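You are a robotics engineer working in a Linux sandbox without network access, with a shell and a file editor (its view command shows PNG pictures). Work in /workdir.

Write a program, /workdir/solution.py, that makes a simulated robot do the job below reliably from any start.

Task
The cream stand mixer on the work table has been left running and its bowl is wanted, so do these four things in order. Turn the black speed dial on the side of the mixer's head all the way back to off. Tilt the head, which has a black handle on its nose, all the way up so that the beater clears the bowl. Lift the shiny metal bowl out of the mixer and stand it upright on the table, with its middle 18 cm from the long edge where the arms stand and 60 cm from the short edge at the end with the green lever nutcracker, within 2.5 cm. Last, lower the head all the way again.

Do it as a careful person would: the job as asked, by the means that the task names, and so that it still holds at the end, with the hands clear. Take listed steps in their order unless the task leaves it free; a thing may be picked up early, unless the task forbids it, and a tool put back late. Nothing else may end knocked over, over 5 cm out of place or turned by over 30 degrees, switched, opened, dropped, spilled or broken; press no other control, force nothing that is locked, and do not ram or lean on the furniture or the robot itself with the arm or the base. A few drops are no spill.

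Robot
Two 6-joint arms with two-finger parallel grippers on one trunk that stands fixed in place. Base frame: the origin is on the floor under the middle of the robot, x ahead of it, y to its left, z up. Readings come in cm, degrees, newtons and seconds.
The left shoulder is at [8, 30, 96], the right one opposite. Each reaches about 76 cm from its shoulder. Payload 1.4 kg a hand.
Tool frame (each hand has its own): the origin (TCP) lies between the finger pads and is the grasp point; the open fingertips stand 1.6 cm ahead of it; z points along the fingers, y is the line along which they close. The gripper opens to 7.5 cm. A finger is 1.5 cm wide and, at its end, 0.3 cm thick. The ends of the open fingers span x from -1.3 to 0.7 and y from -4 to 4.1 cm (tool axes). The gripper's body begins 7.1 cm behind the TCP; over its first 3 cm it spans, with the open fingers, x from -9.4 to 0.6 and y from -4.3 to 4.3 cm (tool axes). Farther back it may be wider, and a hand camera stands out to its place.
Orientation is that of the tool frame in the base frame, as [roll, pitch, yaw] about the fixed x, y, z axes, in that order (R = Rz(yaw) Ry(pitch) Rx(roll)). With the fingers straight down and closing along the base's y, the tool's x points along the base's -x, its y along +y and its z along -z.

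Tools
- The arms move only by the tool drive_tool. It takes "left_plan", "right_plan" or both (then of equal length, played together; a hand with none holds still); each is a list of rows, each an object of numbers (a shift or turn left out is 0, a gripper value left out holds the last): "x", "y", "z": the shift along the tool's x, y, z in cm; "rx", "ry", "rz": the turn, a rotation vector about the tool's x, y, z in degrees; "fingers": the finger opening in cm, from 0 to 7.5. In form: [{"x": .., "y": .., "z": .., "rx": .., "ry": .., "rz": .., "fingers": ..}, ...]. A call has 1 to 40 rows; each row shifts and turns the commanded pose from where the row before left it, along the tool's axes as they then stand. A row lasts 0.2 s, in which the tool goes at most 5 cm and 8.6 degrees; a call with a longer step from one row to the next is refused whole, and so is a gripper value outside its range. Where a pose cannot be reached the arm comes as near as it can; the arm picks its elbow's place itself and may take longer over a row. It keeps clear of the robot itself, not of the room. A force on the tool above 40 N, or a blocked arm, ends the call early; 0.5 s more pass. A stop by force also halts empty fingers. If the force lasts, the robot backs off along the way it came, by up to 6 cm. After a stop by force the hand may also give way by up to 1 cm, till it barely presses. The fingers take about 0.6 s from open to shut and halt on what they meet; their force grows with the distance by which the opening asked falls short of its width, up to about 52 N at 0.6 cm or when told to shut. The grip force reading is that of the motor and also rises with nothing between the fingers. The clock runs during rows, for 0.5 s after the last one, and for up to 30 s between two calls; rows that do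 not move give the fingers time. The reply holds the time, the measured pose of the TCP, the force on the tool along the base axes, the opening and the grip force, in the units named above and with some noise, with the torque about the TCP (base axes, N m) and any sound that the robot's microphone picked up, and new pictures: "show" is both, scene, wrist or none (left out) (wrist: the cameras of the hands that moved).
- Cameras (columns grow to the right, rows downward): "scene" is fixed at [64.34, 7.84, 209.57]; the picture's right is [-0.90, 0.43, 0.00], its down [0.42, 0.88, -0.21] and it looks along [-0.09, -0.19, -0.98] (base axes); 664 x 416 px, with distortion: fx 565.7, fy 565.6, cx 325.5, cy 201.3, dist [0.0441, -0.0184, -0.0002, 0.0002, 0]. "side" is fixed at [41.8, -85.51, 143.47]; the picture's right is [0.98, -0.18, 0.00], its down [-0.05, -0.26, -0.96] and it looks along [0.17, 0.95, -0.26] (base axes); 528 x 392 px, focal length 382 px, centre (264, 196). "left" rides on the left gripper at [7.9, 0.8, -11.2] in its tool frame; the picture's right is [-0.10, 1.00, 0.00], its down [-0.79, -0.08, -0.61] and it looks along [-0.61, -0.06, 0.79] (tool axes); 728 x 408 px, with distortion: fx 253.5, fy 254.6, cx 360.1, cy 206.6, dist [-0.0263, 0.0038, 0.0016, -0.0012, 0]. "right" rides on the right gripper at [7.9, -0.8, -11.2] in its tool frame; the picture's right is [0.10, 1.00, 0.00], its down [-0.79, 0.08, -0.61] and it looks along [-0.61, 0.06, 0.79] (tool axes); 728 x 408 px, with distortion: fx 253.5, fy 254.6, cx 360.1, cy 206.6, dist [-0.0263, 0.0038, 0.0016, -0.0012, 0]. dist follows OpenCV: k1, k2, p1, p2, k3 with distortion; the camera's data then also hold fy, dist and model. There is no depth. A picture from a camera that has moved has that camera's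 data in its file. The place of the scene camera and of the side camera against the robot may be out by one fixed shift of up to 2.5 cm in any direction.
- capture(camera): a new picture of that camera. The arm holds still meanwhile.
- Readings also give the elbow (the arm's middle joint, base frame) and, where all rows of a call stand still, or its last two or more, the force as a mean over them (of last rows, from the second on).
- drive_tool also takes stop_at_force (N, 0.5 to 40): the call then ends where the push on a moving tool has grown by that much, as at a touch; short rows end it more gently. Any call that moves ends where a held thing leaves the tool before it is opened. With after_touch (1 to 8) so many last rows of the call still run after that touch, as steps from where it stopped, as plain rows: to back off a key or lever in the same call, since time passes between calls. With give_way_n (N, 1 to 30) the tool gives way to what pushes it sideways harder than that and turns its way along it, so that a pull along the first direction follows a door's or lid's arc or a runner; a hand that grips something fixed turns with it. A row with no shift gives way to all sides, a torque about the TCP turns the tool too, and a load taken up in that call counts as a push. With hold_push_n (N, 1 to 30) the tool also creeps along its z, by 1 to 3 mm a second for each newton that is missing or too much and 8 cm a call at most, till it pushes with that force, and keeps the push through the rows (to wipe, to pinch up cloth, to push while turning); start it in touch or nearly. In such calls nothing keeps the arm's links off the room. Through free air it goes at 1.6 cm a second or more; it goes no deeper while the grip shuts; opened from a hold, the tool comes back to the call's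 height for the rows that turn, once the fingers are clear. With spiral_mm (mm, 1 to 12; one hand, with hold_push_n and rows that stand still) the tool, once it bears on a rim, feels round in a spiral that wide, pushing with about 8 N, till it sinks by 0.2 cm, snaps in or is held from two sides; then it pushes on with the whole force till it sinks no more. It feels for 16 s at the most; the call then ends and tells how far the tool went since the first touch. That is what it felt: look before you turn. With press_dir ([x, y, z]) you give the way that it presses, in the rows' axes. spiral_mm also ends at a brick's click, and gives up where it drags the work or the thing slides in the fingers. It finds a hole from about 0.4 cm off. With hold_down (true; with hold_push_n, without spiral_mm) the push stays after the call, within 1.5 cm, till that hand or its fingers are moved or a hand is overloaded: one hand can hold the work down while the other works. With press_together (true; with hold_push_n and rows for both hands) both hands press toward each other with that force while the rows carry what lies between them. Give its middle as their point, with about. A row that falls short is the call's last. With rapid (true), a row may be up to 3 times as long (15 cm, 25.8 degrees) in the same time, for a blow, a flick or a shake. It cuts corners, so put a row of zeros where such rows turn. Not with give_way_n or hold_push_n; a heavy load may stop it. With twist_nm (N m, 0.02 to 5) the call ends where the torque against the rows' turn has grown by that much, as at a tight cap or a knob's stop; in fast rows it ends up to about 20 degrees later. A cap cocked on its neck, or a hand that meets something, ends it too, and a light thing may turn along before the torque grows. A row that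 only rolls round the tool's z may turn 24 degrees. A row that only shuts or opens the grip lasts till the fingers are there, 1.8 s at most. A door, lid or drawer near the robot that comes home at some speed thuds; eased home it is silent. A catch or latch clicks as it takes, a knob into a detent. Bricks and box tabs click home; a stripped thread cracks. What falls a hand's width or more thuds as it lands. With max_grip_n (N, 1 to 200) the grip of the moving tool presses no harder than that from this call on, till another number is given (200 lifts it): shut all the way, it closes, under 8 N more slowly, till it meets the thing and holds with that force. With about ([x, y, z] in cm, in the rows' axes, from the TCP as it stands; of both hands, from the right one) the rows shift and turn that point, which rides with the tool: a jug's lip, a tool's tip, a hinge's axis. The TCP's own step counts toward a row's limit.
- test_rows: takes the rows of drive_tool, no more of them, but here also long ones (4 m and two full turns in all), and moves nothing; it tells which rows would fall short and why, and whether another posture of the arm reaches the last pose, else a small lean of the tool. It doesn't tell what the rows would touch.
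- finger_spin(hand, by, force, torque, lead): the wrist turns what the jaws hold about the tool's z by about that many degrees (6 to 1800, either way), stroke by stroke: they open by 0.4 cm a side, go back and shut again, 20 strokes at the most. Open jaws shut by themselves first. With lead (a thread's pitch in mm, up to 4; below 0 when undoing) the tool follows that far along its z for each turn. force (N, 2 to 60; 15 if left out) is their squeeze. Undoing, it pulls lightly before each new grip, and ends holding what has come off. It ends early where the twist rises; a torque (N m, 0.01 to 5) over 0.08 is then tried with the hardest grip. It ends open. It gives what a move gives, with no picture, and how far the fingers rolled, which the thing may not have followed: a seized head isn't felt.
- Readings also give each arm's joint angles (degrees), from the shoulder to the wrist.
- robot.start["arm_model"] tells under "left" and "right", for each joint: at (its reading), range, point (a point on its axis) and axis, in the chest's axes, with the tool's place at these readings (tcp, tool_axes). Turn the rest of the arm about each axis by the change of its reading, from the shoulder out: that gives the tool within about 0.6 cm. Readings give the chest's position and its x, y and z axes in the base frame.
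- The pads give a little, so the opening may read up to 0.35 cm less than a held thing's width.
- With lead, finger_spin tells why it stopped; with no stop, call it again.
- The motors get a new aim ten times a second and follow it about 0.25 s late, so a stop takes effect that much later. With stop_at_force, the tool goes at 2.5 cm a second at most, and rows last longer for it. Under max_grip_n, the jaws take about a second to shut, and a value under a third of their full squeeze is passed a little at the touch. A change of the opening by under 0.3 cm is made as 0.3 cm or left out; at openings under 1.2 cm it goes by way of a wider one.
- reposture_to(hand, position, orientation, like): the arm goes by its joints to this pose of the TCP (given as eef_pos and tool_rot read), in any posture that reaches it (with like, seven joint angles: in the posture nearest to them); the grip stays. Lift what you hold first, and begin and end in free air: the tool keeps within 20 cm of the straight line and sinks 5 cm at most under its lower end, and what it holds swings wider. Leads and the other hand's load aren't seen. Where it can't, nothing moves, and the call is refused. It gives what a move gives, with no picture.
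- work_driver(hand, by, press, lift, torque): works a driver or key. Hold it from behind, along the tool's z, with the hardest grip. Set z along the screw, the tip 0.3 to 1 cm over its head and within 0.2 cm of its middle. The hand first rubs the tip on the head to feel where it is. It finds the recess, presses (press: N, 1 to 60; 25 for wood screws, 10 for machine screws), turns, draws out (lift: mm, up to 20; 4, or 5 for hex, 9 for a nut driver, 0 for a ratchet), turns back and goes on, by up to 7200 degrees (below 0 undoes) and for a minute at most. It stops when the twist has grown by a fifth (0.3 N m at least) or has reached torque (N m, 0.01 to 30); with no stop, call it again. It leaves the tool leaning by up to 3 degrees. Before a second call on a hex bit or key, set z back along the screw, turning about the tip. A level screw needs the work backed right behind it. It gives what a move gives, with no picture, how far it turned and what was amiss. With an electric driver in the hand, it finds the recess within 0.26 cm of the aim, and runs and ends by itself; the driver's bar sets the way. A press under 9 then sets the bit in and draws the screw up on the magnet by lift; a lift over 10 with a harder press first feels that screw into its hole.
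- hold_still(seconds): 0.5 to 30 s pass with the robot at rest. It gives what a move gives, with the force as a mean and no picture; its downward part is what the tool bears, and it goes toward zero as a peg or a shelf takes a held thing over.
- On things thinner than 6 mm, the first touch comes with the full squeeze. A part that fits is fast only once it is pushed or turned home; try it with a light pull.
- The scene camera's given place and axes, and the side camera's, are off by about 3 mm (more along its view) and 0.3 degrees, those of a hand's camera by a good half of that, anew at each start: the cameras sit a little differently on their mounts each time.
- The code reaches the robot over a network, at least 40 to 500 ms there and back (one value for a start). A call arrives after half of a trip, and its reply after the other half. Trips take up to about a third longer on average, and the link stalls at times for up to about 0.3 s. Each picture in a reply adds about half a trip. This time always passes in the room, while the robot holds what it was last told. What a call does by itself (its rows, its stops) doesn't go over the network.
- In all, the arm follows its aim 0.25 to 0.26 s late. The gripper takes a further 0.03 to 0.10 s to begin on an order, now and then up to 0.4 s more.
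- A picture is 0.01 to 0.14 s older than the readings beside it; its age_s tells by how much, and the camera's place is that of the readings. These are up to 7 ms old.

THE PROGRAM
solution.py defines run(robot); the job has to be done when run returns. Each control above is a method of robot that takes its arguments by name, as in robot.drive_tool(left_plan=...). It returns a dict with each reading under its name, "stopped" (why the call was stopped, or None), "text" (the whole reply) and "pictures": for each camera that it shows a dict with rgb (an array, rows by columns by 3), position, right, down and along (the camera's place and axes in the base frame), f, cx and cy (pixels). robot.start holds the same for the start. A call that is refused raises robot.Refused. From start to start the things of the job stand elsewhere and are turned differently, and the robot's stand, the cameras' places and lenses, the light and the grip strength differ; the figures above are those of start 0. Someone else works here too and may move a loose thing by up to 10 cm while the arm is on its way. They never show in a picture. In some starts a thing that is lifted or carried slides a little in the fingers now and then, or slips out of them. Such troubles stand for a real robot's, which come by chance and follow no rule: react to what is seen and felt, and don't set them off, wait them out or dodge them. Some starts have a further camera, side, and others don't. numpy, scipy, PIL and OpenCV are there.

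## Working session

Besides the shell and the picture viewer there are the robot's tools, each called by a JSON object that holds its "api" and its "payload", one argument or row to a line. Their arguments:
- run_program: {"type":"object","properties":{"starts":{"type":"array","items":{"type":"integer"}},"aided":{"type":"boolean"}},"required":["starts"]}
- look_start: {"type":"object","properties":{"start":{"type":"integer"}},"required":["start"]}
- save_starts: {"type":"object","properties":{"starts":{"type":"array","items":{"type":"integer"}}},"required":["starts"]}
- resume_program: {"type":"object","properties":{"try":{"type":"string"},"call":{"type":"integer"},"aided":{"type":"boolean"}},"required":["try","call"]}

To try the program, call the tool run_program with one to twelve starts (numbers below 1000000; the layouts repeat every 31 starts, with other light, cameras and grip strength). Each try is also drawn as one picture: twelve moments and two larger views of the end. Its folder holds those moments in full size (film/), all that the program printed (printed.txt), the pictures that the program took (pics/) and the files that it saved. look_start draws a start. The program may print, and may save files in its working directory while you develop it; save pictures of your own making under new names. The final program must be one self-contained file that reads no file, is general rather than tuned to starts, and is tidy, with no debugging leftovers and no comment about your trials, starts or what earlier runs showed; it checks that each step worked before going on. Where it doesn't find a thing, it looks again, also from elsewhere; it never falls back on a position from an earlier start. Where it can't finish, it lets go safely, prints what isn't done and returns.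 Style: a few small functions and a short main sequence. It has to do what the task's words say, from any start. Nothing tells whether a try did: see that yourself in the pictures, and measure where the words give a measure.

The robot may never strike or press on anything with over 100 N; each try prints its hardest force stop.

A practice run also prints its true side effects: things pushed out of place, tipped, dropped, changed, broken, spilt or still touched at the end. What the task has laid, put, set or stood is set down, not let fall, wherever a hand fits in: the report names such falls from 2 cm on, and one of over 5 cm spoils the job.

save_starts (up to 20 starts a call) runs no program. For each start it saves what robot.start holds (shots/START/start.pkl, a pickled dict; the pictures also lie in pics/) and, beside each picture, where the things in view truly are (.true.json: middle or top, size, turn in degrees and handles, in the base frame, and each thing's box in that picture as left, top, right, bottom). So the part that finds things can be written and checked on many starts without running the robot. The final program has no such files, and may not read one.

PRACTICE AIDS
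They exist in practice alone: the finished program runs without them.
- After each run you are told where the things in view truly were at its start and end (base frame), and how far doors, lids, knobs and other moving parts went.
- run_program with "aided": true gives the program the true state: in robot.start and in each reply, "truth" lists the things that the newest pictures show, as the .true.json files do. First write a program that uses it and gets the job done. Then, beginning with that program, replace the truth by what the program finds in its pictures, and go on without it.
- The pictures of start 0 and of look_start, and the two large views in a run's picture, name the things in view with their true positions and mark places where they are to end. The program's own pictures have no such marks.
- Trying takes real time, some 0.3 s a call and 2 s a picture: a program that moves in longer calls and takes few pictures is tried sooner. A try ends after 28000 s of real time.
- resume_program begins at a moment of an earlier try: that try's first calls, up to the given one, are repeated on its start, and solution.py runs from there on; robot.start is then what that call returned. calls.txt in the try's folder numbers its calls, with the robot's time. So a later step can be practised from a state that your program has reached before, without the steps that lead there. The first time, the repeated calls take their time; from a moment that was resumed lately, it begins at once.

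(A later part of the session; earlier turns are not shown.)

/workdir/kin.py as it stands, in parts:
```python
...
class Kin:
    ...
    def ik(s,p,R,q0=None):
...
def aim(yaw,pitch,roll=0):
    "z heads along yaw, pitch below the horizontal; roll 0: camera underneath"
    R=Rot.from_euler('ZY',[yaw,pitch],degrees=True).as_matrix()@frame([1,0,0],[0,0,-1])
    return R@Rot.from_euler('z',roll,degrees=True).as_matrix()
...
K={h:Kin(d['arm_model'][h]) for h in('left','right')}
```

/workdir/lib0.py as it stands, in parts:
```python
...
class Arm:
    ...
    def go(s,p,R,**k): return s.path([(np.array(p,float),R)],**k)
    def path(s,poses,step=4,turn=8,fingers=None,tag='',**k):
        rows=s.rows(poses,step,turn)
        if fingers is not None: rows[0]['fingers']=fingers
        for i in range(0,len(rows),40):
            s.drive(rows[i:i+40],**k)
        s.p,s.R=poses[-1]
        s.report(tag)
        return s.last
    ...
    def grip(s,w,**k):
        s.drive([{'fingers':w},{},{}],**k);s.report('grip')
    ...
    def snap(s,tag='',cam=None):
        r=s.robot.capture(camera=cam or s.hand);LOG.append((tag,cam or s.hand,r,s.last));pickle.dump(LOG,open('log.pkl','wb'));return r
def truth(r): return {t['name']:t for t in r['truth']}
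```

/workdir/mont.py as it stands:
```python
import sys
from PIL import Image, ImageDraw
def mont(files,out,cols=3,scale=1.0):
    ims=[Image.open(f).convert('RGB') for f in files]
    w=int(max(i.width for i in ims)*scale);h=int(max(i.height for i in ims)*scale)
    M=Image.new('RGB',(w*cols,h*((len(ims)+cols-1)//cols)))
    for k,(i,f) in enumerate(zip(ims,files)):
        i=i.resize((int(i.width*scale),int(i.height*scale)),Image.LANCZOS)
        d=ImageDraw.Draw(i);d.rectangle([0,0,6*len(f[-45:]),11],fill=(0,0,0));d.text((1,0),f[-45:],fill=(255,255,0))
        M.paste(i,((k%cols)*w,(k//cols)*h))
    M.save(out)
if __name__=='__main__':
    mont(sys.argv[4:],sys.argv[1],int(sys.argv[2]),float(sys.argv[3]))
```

View /workdir/tmp/m.png

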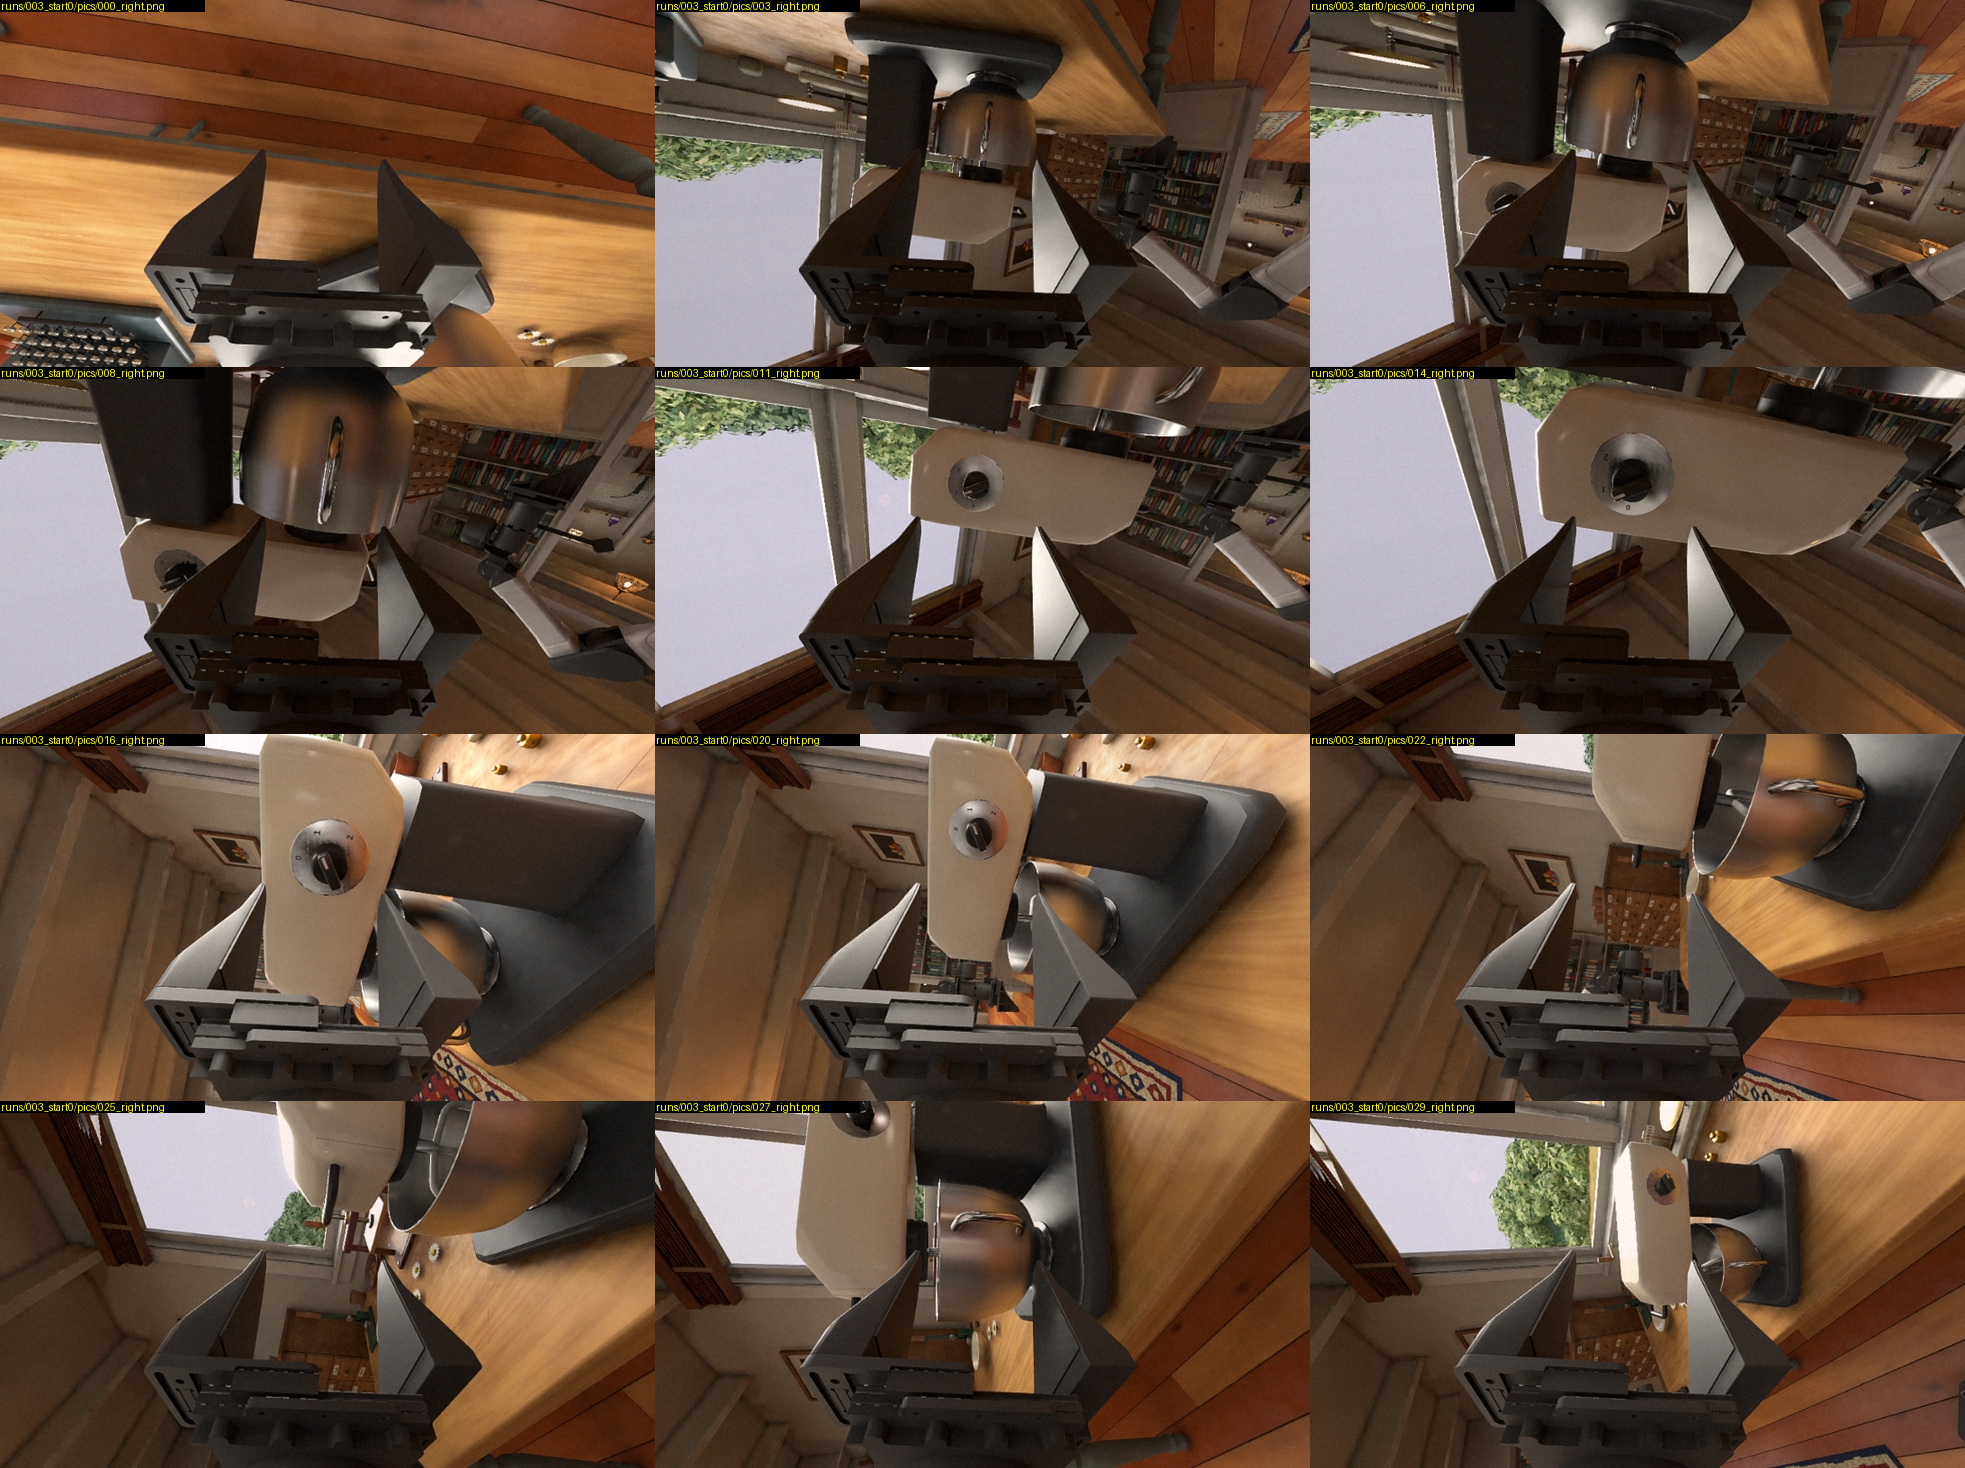

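View /workdir/tmp/m2.png

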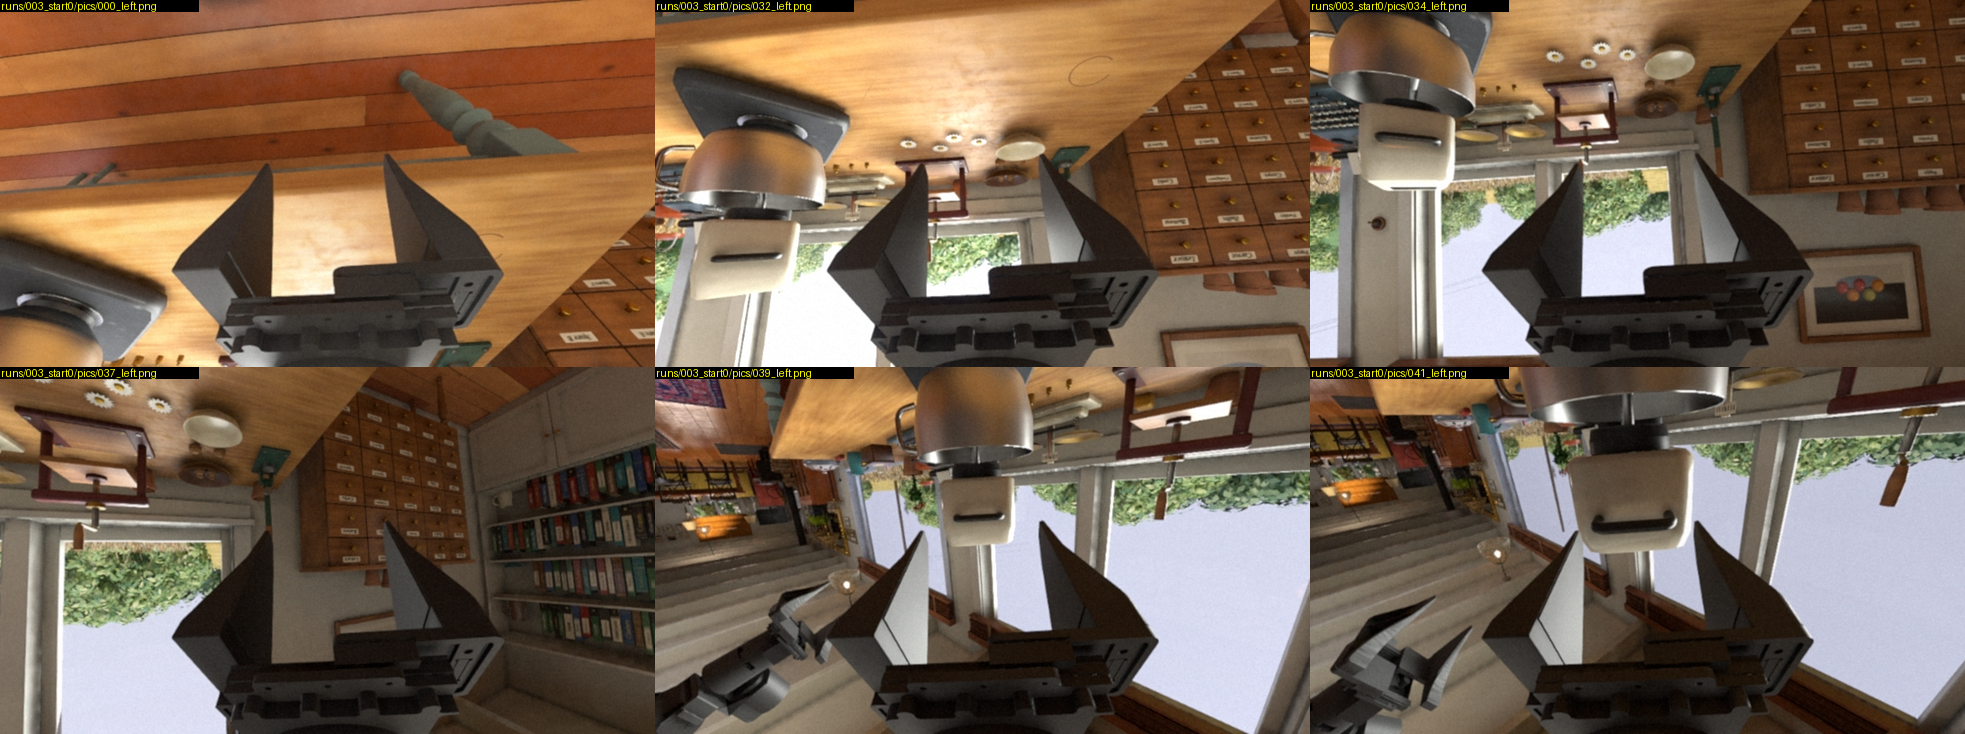

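```bash
cd /workdir; cat > view.py <<'E'
import numpy as np,cv2,pickle
from PIL import Image
def Rc(c): 
    u,_,v=np.linalg.svd(np.c_[c['right'],c['down'],c['along']]);return u@v
def proj(c,P):
    q=(np.asarray(P,float)-c['position'])@Rc(c)
    x,y=q[...,0]/q[...,2],q[...,1]/q[...,2]
    k1,k2,p1,p2,k3=c.get('dist',[0]*5);r=x*x+y*y;s=1+r*(k1+r*(k2+r*k3))
    return np.stack([c['cx']+c['f']*(x*s+2*p1*x*y+p2*(r+2*x*x)),c['cy']+c.get('fy',c['f'])*(y*s+2*p2*x*y+p1*(r+2*y*y))],-1)
def ortho(c,o,e1,e2,r1,r2,s,gamma=.7):
    a,b=np.meshgrid(np.arange(r1[0],r1[1],1/s),np.arange(r2[1],r2[0],-1/s))
    uv=proj(c,o+a[...,None]*e1+b[...,None]*e2).astype(np.float32)
    im=cv2.remap(c['rgb'],uv[...,0],uv[...,1],cv2.INTER_CUBIC);im=(255*(im/255)**gamma).astype(np.uint8)
    for i in range(int(r1[0])+1,int(r1[1])):
        for j in range(int(r2[0])+1,int(r2[1])):
            if i%2==0 and j%2==0: cv2.circle(im,(int((i-r1[0])*s),int((r2[1]-j)*s)),1+(i%10==0 and j%10==0),(0,255,0),-1)
        if i%4==0: cv2.putText(im,str(i),(int((i-r1[0])*s)-8,12),0,.4,(0,255,255))
    for j in range(int(r2[0])+1,int(r2[1])):
        if j%4==0: cv2.putText(im,str(j),(0,int((r2[1]-j)*s)+4),0,.4,(0,255,255))
    return im
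E
python3 -c "
from view import *
L=pickle.load(open('runs/003_start0/log.pkl','rb'))
P=[l[2]['pictures'][l[1]] for l in L]
o=np.array([64.1,-12.7,80]);X=np.array([-.7071,.7071,0]);Y=np.array([-.7071,-.7071,0]);Z=np.array([0,0,1.])
ims=[ortho(P[i],o+y*Y,X,Z,(-30,16),(-3,38),17) for i,y in ((4,6),(8,6),(9,0))]+[ortho(P[i],o+y*Y,X,Z,(-30,16),(-3,38),17) for i,y in ((1,0),)]
Image.fromarray(np.vstack([np.hstack(ims[:2]),np.hstack(ims[2:])])).save('tmp/m.png')
print([(i,l[1]) for i,l in enumerate(L)])
print(L[4][2]['truth'])
"
```

```text
[(0, 'right'), (1, 'right'), (2, 'right'), (3, 'right'), (4, 'right'), (5, 'right'), (6, 'scene'), (7, 'side'), (8, 'right'), (9, 'right'), (10, 'right'), (11, 'right'), (12, 'right'), (13, 'left'), (14, 'left'), (15, 'left'), (16, 'left'), (17, 'left'), (18, 'scene'), (19, 'side')]
[{'name': 'stand mixer speed dial', 'centre': [69.9, -28.8, 108.8], 'handles': [[70.0, -28.7, 108.8]], 'moves': 'turns', 'axis': [0.71, 0.71, 0.0], 'pivot': [70.7, -28.0, 108.8], 'now': 60.0, 'shut_open': [0.0, 120.0]}, {'name': 'stand mixer head', 'centre': [69.8, -18.3, 108.6], 'handles': [[57.3, -5.9, 108.8]], 'moves': 'turns', 'axis': [0.71, 0.71, 0.0], 'pivot': [78.5, -27.1, 103.2], 'now': -0.0, 'shut_open': [0.0, 50.0]}, {'name': 'mixer bowl', 'centre': [62.8, -13.9, 91.6], 'size': [23.7, 20.0, 15.0], 'yaw': -135.0, 'tilt': 0, 'foot_top_z': [84.1, 99.1], 'handles': [[54.9, -21.8, 94.1]]}, {'name': 'work table', 'top': [90.0, -45.0, 80.0], 'size': [226.0, 82.0], 'yaw': -90.0}, {'name': 'stand mixer beater', 'centre': [64.0, -12.7, 93.1], 'moves': 'turns', 'axis': [0.0, 0.0, 1.0], 'pivot': [64.1, -12.7, 98.8], 'now': 7207.8, 'shut_open': [0.0, 180.0]}, {'name': 'stand mixer', 'centre': [69.0, -17.6, 91.2], 'size': [25.4, 35.0, 22.4], 'yaw': -135.0, 'tilt':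 0, 'foot_top_z': [80.0, 102.4]}, {'name': '200 gram weight', 'centre': [96.0, -32.6, 82.2], 'size': [3.0, 3.0, 4.4], 'yaw': -90.0, 'tilt': 0, 'foot_top_z': [80.0, 84.4]}, {'name': 'daisy head', 'centre': [80.5, 21.9, 80.7], 'size': [4.4, 4.4, 1.4], 'yaw': -50.0, 'tilt': 0, 'foot_top_z': [80.0, 81.4]}, {'name': '100 gram weight', 'centre': [96.0, -27.1, 81.8], 'size': [2.4, 2.4, 3.5], 'yaw': -90.0, 'tilt': 0, 'foot_top_z': [80.0, 83.5]}, {'name': '50 gram weight', 'centre': [96.0, -21.6, 81.4], 'size': [1.9, 1.9, 2.8], 'yaw': -90.0, 'tilt': 0, 'foot_top_z': [80.0, 82.8]}]
```

View /workdir/tmp/m.png

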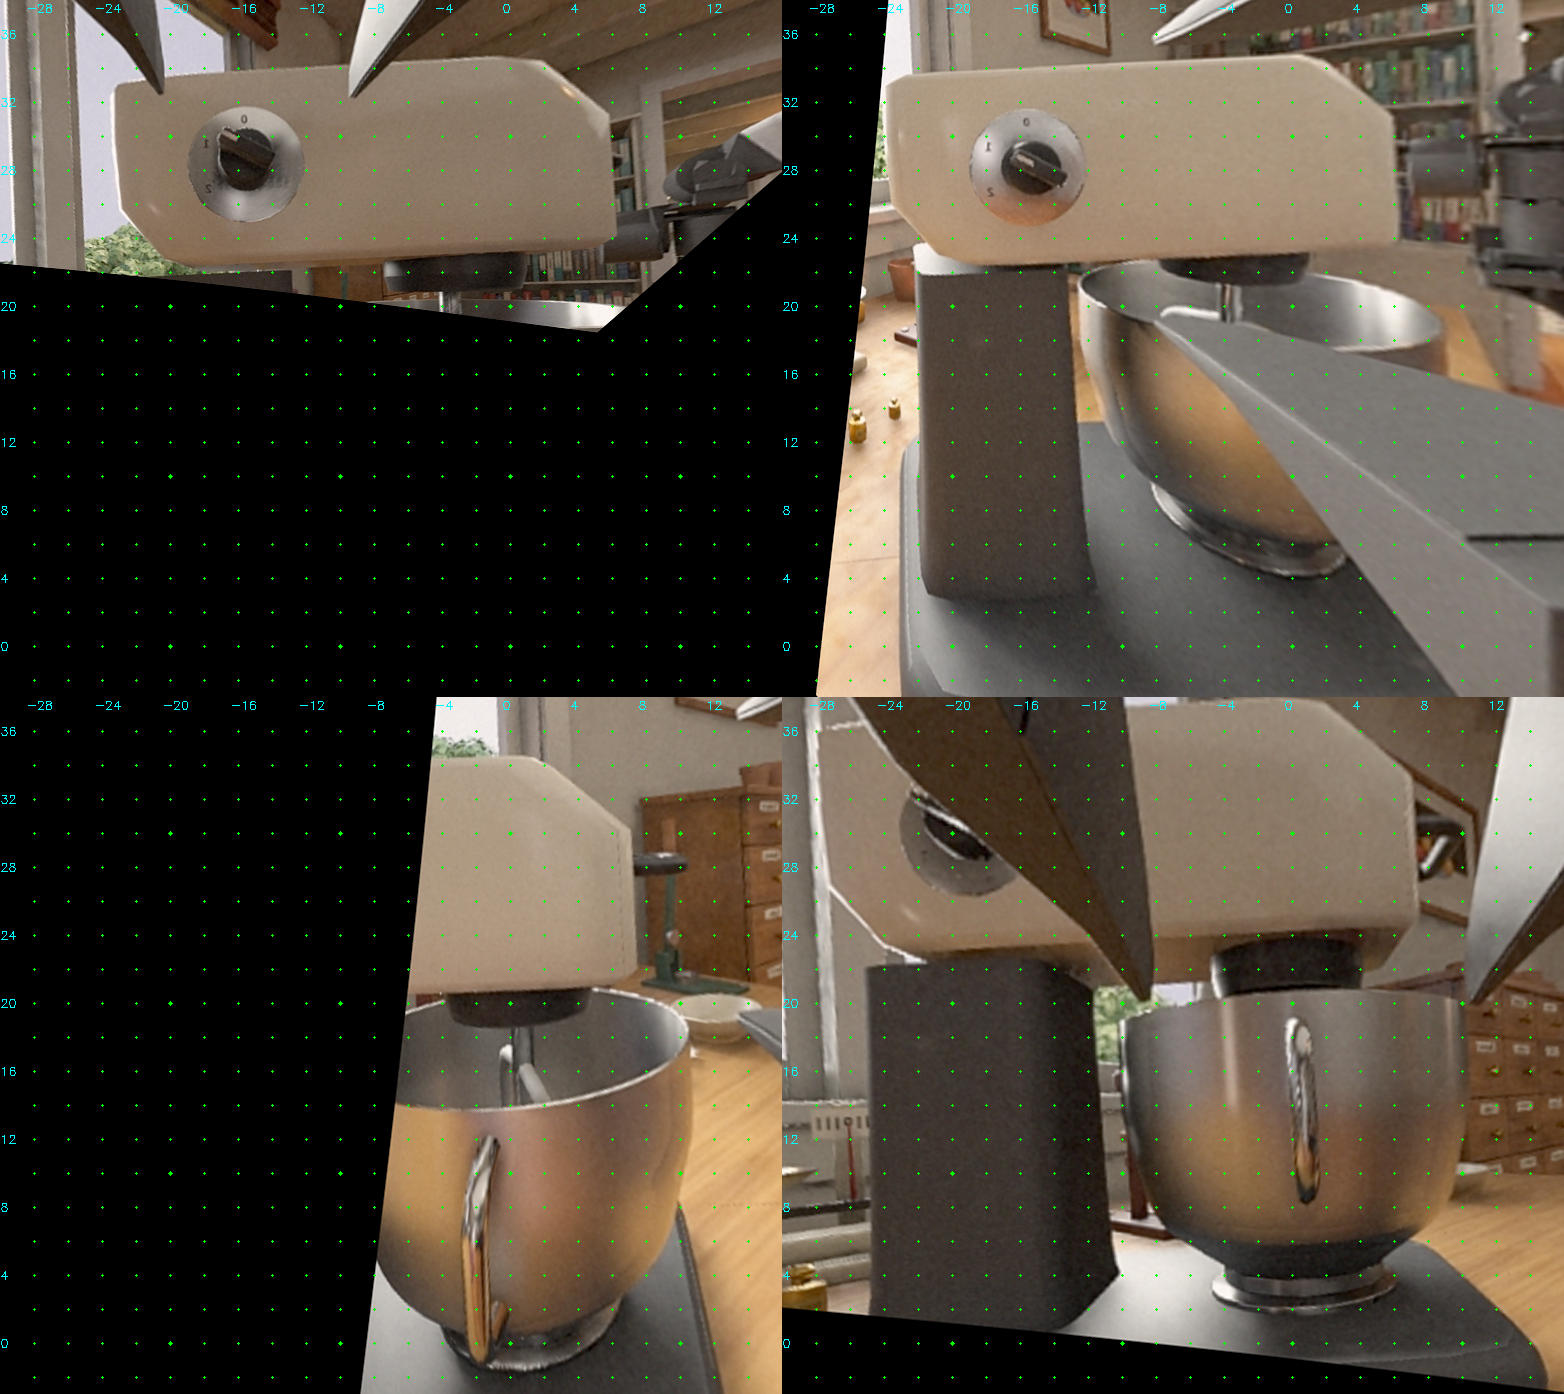

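```bash
cd /workdir; cat > t1.py <<'E'
from kin import *
np.set_printoptions(precision=1,suppress=True,linewidth=170)
n=np.array([-.7071,.7071,0]);a=np.array([.7071,.7071,0]);up=np.array([0,0,1.])
for piv in ([78.5,-36.2],[83.5,-32.9],[82,-29.5],[78.5,-27.1],[78.5,-16.3],[78.5,-6.8]):
    T=Rot.from_rotvec(np.radians(50)*a).as_matrix()
    p=np.r_[piv,103.2]+T@(29.8*n+5.6*up-3*a)
    print(piv,p)
    for roll in (-90,90):
      for pitch in (0,-15,-30):
        print('   roll',roll,'pitch',pitch,[(yaw,round(K['right'].ik(p,T@aim(yaw,pitch,roll),[0,40,0,60,0,60,roll/2])[1],1)) for yaw in (15,30,45,60,75)])
    print('   free',[(yaw,round(K['right'].ik(p,aim(yaw,-25,0),[0,40,0,60,0,60,0])[1],1),round(K['right'].ik(p,aim(yaw,-25,-90),[0,40,0,60,0,60,-90])[1],1),round(K['right'].ik(p,aim(yaw,-25,90),[0,40,0,60,0,60,90])[1],1)) for yaw in (15,30,45)])
E
python3 t1.py | sed 's/np.float64//g'
```

```text
[78.5, -36.2] [ 65.9 -27.8 129.6]
   roll -90 pitch 0 [(15, (5.7)), (30, (3.2)), (45, (0.7)), (60, (0.0)), (75, (0.2))]
   roll -90 pitch -15 [(15, (1.9)), (30, (0.0)), (45, (0.0)), (60, (0.0)), (75, (0.0))]
   roll -90 pitch -30 [(15, (0.0)), (30, (0.0)), (45, (0.0)), (60, (0.0)), (75, (0.0))]
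   roll 90 pitch 0 [(15, (4.2)), (30, (4.7)), (45, (7.1)), (60, (10.7)), (75, (14.9))]
   roll 90 pitch -15 [(15, (4.9)), (30, (8.0)), (45, (11.8)), (60, (16.0)), (75, (20.5))]
   roll 90 pitch -30 [(15, (7.0)), (30, (11.6)), (45, (16.6)), (60, (21.6)), (75, (26.5))]
   free [(15, (0.0), (0.0), (0.0)), (30, (0.0), (0.0), (0.0)), (45, (0.0), (0.0), (1.8))]
[83.5, -32.9] [ 70.9 -24.5 129.6]
   roll -90 pitch 0 [(15, (8.3)), (30, (5.7)), (45, (3.5)), (60, (2.0)), (75, (3.0))]
   roll -90 pitch -15 [(15, (4.8)), (30, (2.2)), (45, (0.0)), (60, (0.0)), (75, (0.0))]
   roll -90 pitch -30 [(15, (1.9)), (30, (0.0)), (45, (0.0)), (60, (0.0)), (75, (0.0))]
   roll 90 pitch 0 [(15, (7.4)), (30, (7.7)), (45, (9.8)), (60, (13.2)), (75, (17.3))]
   roll 90 pitch -15 [(15, (6.4)), (30, (9.1)), (45, (12.9)), (60, (17.3)), (75, (22.0))]
   roll 90 pitch -30 [(15, (7.1)), (30, (11.5)), (45, (16.4)), (60, (21.7)), (75, (27.0))]
   free [(15, (0.0), (0.0), (0.0)), (30, (0.0), (0.0), (0.0)), (45, (0.7), (0.0), (2.7))]
[82, -29.5] [ 69.4 -21.1 129.6]
   roll -90 pitch 0 [(15, (7.7)), (30, (4.9)), (45, (2.5)), (60, (0.8)), (75, (1.3))]
   roll -90 pitch -15 [(15, (4.2)), (30, (1.4)), (45, (0.0)), (60, (0.0)), (75, (0.0))]
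   roll -90 pitch -30 [(15, (1.4)), (30, (0.0)), (45, (0.0)), (60, (0.0)), (75, (0.0))]
   roll 90 pitch 0 [(15, (6.9)), (30, (7.2)), (45, (9.2)), (60, (12.5)), (75, (16.6))]
   roll 90 pitch -15 [(15, (6.5)), (30, (9.1)), (45, (12.7)), (60, (16.9)), (75, (21.5))]
   roll 90 pitch -30 [(15, (7.1)), (30, (11.4)), (45, (16.2)), (60, (21.4)), (75, (26.7))]
   free [(15, (0.0), (0.0), (0.0)), (30, (0.0), (0.0), (0.0)), (45, (0.0), (0.0), (1.2))]
[78.5, -27.1] [ 65.9 -18.7 129.6]
   roll -90 pitch 0 [(15, (6.0)), (30, (3.1)), (45, (0.4)), (60, (0.0)), (75, (0.0))]
   roll -90 pitch -15 [(15, (2.6)), (30, (0.0)), (45, (0.0)), (60, (0.0)), (75, (0.0))]
   roll -90 pitch -30 [(15, (0.0)), (30, (0.0)), (45, (0.0)), (60, (0.0)), (75, (0.0))]
   roll 90 pitch 0 [(15, (5.7)), (30, (6.1)), (45, (8.1)), (60, (11.3)), (75, (15.3))]
   roll 90 pitch -15 [(15, (6.5)), (30, (9.1)), (45, (12.5)), (60, (16.5)), (75, (20.9))]
   roll 90 pitch -30 [(15, (7.1)), (30, (11.2)), (45, (15.9)), (60, (21.1)), (75, (26.4))]
   free [(15, (0.0), (0.0), (0.0)), (30, (0.0), (0.0), (0.0)), (45, (0.0), (0.0), (0.0))]
[78.5, -16.3] [ 65.9  -7.9 129.6]
   roll -90 pitch 0 [(15, (7.6)), (30, (4.3)), (45, (1.4)), (60, (0.0)), (75, (0.0))]
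   roll -90 pitch -15 [(15, (4.6)), (30, (1.3)), (45, (0.0)), (60, (0.0)), (75, (0.0))]
   roll -90 pitch -30 [(15, (2.3)), (30, (0.0)), (45, (0.0)), (60, (0.0)), (75, (0.0))]
   roll 90 pitch 0 [(15, (8.5)), (30, (8.3)), (45, (9.7)), (60, (12.4)), (75, (15.9))]
   roll 90 pitch -15 [(15, (8.0)), (30, (10.0)), (45, (13.0)), (60, (16.6)), (75, (20.7))]
   roll 90 pitch -30 [(15, (6.8)), (30, (10.1)), (45, (14.2)), (60, (18.8)), (75, (23.7))]
   free [(15, (0.0), (0.0), (0.0)), (30, (0.0), (0.0), (0.0)), (45, (0.0), (0.0), (0.0))]
[78.5, -6.8] [ 65.9   1.6 129.6]
   roll -90 pitch 0 [(15, (10.0)), (30, (6.5)), (45, (3.5)), (60, (1.2)), (75, (0.4))]
   roll -90 pitch -15 [(15, (7.5)), (30, (4.1)), (45, (1.1)), (60, (0.0)), (75, (0.0))]
   roll -90 pitch -30 [(15, (5.7)), (30, (2.6)), (45, (0.0)), (60, (0.0)), (75, (0.0))]
   roll 90 pitch 0 [(15, (11.1)), (30, (10.4)), (45, (11.2)), (60, (13.2)), (75, (16.3))]
   roll 90 pitch -15 [(15, (9.2)), (30, (10.4)), (45, (12.8)), (60, (16.0)), (75, (19.8))]
   roll 90 pitch -30 [(15, (6.4)), (30, (8.9)), (45, (12.4)), (60, (16.5)), (75, (21.0))]
   free [(15, (0.0), (0.0), (0.0)), (30, (0.0), (0.0), (0.0)), (45, (0.0), (0.0), (0.5))]
```

```bash
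cd /workdir; cat > body.py <<'E'
def show(r):
    for t in r['truth']:
        if 'mixer' in t['name']: print('    ',t['name'],t['centre'],t.get('now'),t.get('yaw'),t.get('tilt'),end=';')
    print()
def run(robot):
    T=truth(robot.start)
    A=Arm(robot,'right')
    d=np.array(T['stand mixer speed dial']['centre']);h=np.array(T['stand mixer head']['handles'][0]);bh=np.array(T['mixer bowl']['handles'][0])
    piv=np.array(T['stand mixer head']['pivot'])
    a=np.array([.7071,.7071,0]);n=np.array([-.7071,.7071,0]);up=np.array([0,0,1.])
    A.path([(np.array([38,-36,97.]),aim(0,60)),(d-15*a,aim(45,0,60)),(d-5*a,aim(45,0,60))],fingers=4);A.snap()
    A.go(d-1.8*a,aim(45,0,60),step=1);A.snap()
    A.grip(0,max_grip_n=20);show(A.snap())
    for r in (40,20,0,-10):
        A.go(d-1.8*a,aim(45,0,r),turn=5);show(A.snap())
    A.grip(4)
    A.go(d-8*a,aim(45,0,0));show(A.snap())
    g=h-3.5*a-.3*n;R=aim(45,-15,-90)
    A.path([(d-16*a+8*n,aim(45,-5,-60)),(g-12*a,R),(g-5*a,R)],fingers=5);A.snap()
    A.go(g,R,step=1);A.snap()
    A.grip(0,max_grip_n=20);show(A.snap())
    def arc(x):
        Q=Rot.from_rotvec(np.radians(x)*a).as_matrix();return piv+Q@(g-piv),Q@R
    prev=0
    for x in (4,12,24,36,46,50,53):
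        A.path([arc(v) for v in np.linspace(prev,x,5)[1:]],tag=f'tilt{x}');prev=x;show(A.snap(cam='side'))
    A.snap()
    A.grip(2.5);show(A.snap(cam='side'))
    A.grip(5);show(A.snap())
    A.go(A.p-8*A.R[:,2],A.R);show(A.snap())
    A.go(bh-14*a+8*up,aim(45,25,0));show(A.snap())
    A.go(bh-5*a+2*up,aim(45,25,0));A.snap()
    A.go(bh+.8*a,aim(45,25,0),step=1);A.snap()
    A.grip(0,max_grip_n=200);show(A.snap())
    for z in (1,2,3,4):
        A.go(bh+.8*a+z*up,aim(45,25,0),step=.5);show(A.snap(cam='side'))
    A.snap()
E
cat lib0.py body.py > solution.py
```

```text
(no output)
```

{"api": "run_program", "payload": {
  "starts": [2],
  "aided": true
}}

```text
start 2: the program ran to its end; ended at 54 s after 61 calls; force stops 0; side effects: mixer bowl is still touched; picture: runs/004_start2/film.png
truly, at the start (base frame, cm): stand mixer speed dial middle [69.9, -30.6, 108.8], turned to 60.0 degrees (shut 0.0, open 120.0); stand mixer head middle [69.8, -20.1, 108.6], turned to -0.0 degrees (shut 0.0, open 50.0); mixer bowl middle [62.8, -15.7, 91.6], turned -135.0 degrees; work table top [90.0, -35.0, 80.0], turned -90.0 degrees; stand mixer beater middle [64.1, -14.5, 93.1], turned to 2949.0 degrees (shut 0.0, open 180.0); stand mixer middle [69.0, -19.4, 91.2], turned -135.0 degrees; daisy head middle [80.5, 20.1, 80.7], turned -50.0 degrees
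truly, at the end (base frame, cm): stand mixer speed dial middle [69.9, -30.6, 108.8], turned to 60.0 degrees (shut 0.0, open 120.0); stand mixer head middle [69.8, -20.1, 108.6], turned to -0.0 degrees (shut 0.0, open 50.0); mixer bowl middle [62.1, -15.9, 92.0], turned -138.0 degrees; work table top [90.0, -35.0, 80.0], turned -90.0 degrees; stand mixer beater middle [64.0, -14.5, 93.1], turned to 22281.0 degrees (shut 0.0, open 180.0); stand mixer middle [69.0, -19.4, 91.2], turned -135.0 degrees; daisy head middle [80.5, 20.1, 80.7], turned -50.0 degrees; daisy head middle [82.0, 7.1, 80.7], turned 30.0 degrees; 50 gram weight middle [96.0, -23.4, 81.4], turned -90.0 degrees
truly, parts that move: stand mixer speed dial turns from 0 (shut) to 120 (open) degrees: 60 at the start, 59.7 to 60.2 on the way, 60 at the end; stand mixer head turns from 0 (shut) to 50 (open) degrees: -0 at the start, -0 to -0 on the way, -0 at the end; stand mixer beater turns from 0 (shut) to 180 (open) degrees: 2949 at the start, 2949 to 22281 on the way, 22281 at the end; typewriter S key slides from 0 (shut) to 12 (open) mm: -0 at the start, -0 to -0 on the way, -0 at the end; typewriter W key slides from 0 (shut) to 12 (open) mm: -0 at the start, -0 to -0 on the way, -0 at the end; typewriter C key slides from 0 (shut) to 12 (open) mm: -0 at the start, -0 to -0 on the way, -0 at the end; typewriter D key slides from 0 (shut) to 12 (open) mm: -0 at the start, -0 to -0 on the way, -0 at the end; typewriter 2 key slides from 0 (shut) to 12 (open) mm: -0 at the start, -0 to -0 on the way, -0 at the end
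0.19  0.06] [ 0.03  0.45 -0.08] F [-5.2, -0.3, 0.2] [0.03, 0.03, 0.07] w 5.0 0.1 q [-3.7, 20.6, 0.0, 109.7, -4.7, 47.1, -25.6] None []
grip r t 49.1 cmd [ 55.47 -23.03  94.  ] err [-0.29 -0.21  0.03] [ 0.2   0.34 -0.28] F [-4.2, -0.4, 0.2] [0.11, -0.09, 0.04] w 0.97 54.9 q [-3.7, 20.8, 0.0, 109.7, -5.3, 47.2, -25.2] None []
     stand mixer speed dial [69.9, -30.6, 108.8] 60.0 None None;     stand mixer head [69.8, -20.1, 108.6] -0.0 None None;     mixer bowl [62.6, -15.7, 91.6] None -138.0 0;     stand mixer beater [64.1, -14.5, 93.1] 20653.8 None None;     stand mixer [69.0, -19.4, 91.2] None -135.0 0;
 r t 50.2 cmd [ 55.47 -23.03  95.  ] err [-0.27 -0.17 -0.85] [ 0.11  0.94 -0.36] F [-2.5, 0.3, -2.5] [0.07, -0.14, 0.01] w 0.97 55.5 q [-3.6, 20.8, 0.0, 108.9, -3.9, 47.5, -25.2] None []
     stand mixer speed dial [69.9, -30.6, 108.8] 60.0 None None;     stand mixer head [69.8, -20.1, 108.6] -0.0 None None;     mixer bowl [62.6, -15.7, 91.6] None -138.0 0;     stand mixer beater [64.1, -14.4, 93.1] 21046.2 None None;     stand mixer [69.0, -19.4, 91.2] None -135.0 0;
 r t 51.3 cmd [ 55.47 -23.03  96.  ] err [-0.27 -0.17 -1.53] [-0.12  1.82 -0.47] F [0.5, 0.5, -5.2] [0.04, -0.2, 0.03] w 0.97 55.0 q [-3.5, 20.7, 0.0, 107.5, -1.4, 47.8, -25.4] None []
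     stand mixer speed dial [69.9, -30.6, 108.8] 60.0 None None;     stand mixer head [69.8, -20.1, 108.6] -0.0 None None;     mixer bowl [62.6, -15.7, 91.7] None -138.0 1;     stand mixer beater [64.1, -14.4, 93.1] 21435.0 None None;     stand mixer [69.0, -19.4, 91.2] None -135.0 0;
 r t 52.4 cmd [ 55.47 -23.03  97.  ] err [-0.53 -0.22 -2.14] [-0.27  3.02 -0.63] F [0.2, -0.7, -5.1] [-0.04, -0.1, 0.04] w 0.97 55.0 q [-3.5, 20.2, 0.0, 106.4, 1.5, 48.0, -25.6] None []
     stand mixer speed dial [69.9, -30.6, 108.8] 60.0 None None;     stand mixer head [69.8, -20.1, 108.6] -0.0 None None;     mixer bowl [62.3, -15.8, 91.8] None -138.0 3;     stand mixer beater [64.1, -14.4, 93.1] 21823.8 None None;     stand mixer [69.0, -19.4, 91.2] None -135.0 0;
 r t 53.5 cmd [ 55.47 -23.03  98.  ] err [-0.67 -0.23 -2.68] [-0.4   3.82 -0.74] F [0.5, 0.1, -4.6] [-0.02, 0.07, -0.03] w 0.97 55.0 q [-3.4, 19.7, 0.0, 105.3, 3.9, 48.3, -25.5] None []
     stand mixer speed dial [69.9, -30.6, 108.8] 60.0 None None;     stand mixer head [69.8, -20.1, 108.6] -0.0 None None;     mixer bowl [62.1, -15.9, 92.0] None -138.0 4;     stand mixer beater [64.0, -14.4, 93.1] 22212.6 None None;     stand mixer [69.0, -19.4, 91.2] None -135.0 0;
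```

```bash
cd /workdir; grep -v '^    ' runs/004_start2/printed.txt | cut -c1-200 | head -12; python3 mont.py tmp/m.png 3 0.8 $(ls runs/004_start2/pics/*right.png | sed -n '2,4p;10,12p;17,19p')
```

```text
 r t 4.0 cmd [ 66.36 -34.14 108.8 ] err [-0.23 -0.17  0.62] [-0.04 -0.53  0.1 ] F [-13.1, 4.4, -1.6] [0.0, -0.06, 0.09] w 4.0 0.1 q [-20.2, 48.7, 0.0, 59.6, -19.1, 24.7, 60.3] None []
 r t 5.5 cmd [ 68.63 -31.87 108.8 ] err [-0.42 -0.31  0.52] [ 0.25 -0.11 -0.05] F [-13.1, 2.9, -1.9] [-0.03, -0.05, -0.07] w 4.0 0.2 q [-17.4, 52.9, 0.0, 52.1, -15.5, 27.6, 60.6] None []
grip r t 8.9 cmd [ 68.63 -31.87 108.8 ] err [-0.36 -0.32  0.65] [-0.24 -0.61  0.15] F [-3.2, 0.7, -0.2] [0.02, -0.04, 0.02] w 0.0 38.4 q [-17.4, 53.4, 0.0, 50.9, -14.8, 27.4, 59.9] None []
 r t 10.7 cmd [ 68.63 -31.87 108.8 ] err [ 0.09 -0.27 -0.67] [ 0.24  0.61 -0.01] F [-7.5, 3.2, -2.1] [-0.01, -0.03, -0.06] w 0.0 38.8 q [-16.7, 51.7, 0.0, 53.7, -14.9, 28.3, 40.1] None []
 r t 12.2 cmd [ 68.63 -31.87 108.8 ] err [ 0.15 -0.21 -0.71] [0.39 0.74 0.24] F [13.4, -4.3, 1.5] [0.08, 0.12, 0.02] w 0.0 38.6 q [-16.0, 48.2, 0.0, 58.3, -16.0, 28.8, 20.4] None []
 r t 13.8 cmd [ 68.63 -31.87 108.8 ] err [ 0.13 -0.35 -0.8 ] [ 0.33  1.15 -0.  ] F [11.8, -3.6, 1.2] [0.07, 0.09, 0.01] w 0.0 38.6 q [-15.3, 44.3, 0.0, 64.4, -17.5, 29.7, 0.0] None []
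 r t 14.9 cmd [ 68.63 -31.87 108.8 ] err [ 0.15 -0.36 -0.88] [0.66 1.19 0.07] F [8.6, -2.5, 2.4] [0.06, 0.14, -0.02] w 0.0 39.0 q [-15.0, 42.7, 0.0, 67.8, -19.7, 30.0, -9.4] None []
grip r t 16.8 cmd [ 68.63 -31.87 108.8 ] err [ 0.16 -0.48 -0.96] [ 0.67  1.33 -0.04] F [0.3, 0.3, -0.1] [0.0, 0.01, 0.03] w 4.0 0.0 q [-15.1, 42.8, 0.0, 67.6, -19.5, 30.0, -9.4] None []
 r t 17.8 cmd [ 64.24 -36.26 108.8 ] err [ 0.38 -0.28 -0.94] [-0.02  0.6  -0.3 ] F [9.7, -3.1, 0.0] [0.05, 0.05, -0.05] w 4.0 0.1 q [-21.3, 37.4, 0.0, 76.5, -22.9, 24.0, -0.6] None []
 r t 21.5 cmd [ 51.5  -13.92 108.8 ] err [-0.35  0.01  0.02] [ 0.21  0.07 -0.  ] F [-5.3, -3.2, 1.7] [0.01, 0.01, 0.07] w 5.0 0.1 q [14.4, 14.0, 0.0, 139.7, -81.1, 60.5, -81.0] None []
 r t 23.1 cmd [ 55.04 -10.39 108.8 ] err [-0.28 -0.18  0.12] [ 0.28 -0.14 -0.  ] F [-3.4, -1.6, 0.8] [0.02, -0.06, 0.06] w 5.0 0.0 q [18.1, 21.3, 0.0, 128.8, -77.1, 64.1, -82.3] None []
grip r t 27.2 cmd [ 55.04 -10.39 108.8 ] err [-0.18 -0.14 -0.11] [ 0.28 -0.   -0.  ] F [-2.6, -0.8, 1.3] [0.01, -0.01, 0.01] w 0.0 10.1 q [18.1, 21.7, 0.0, 128.6, -77.3, 64.1, -82.3] None []
```

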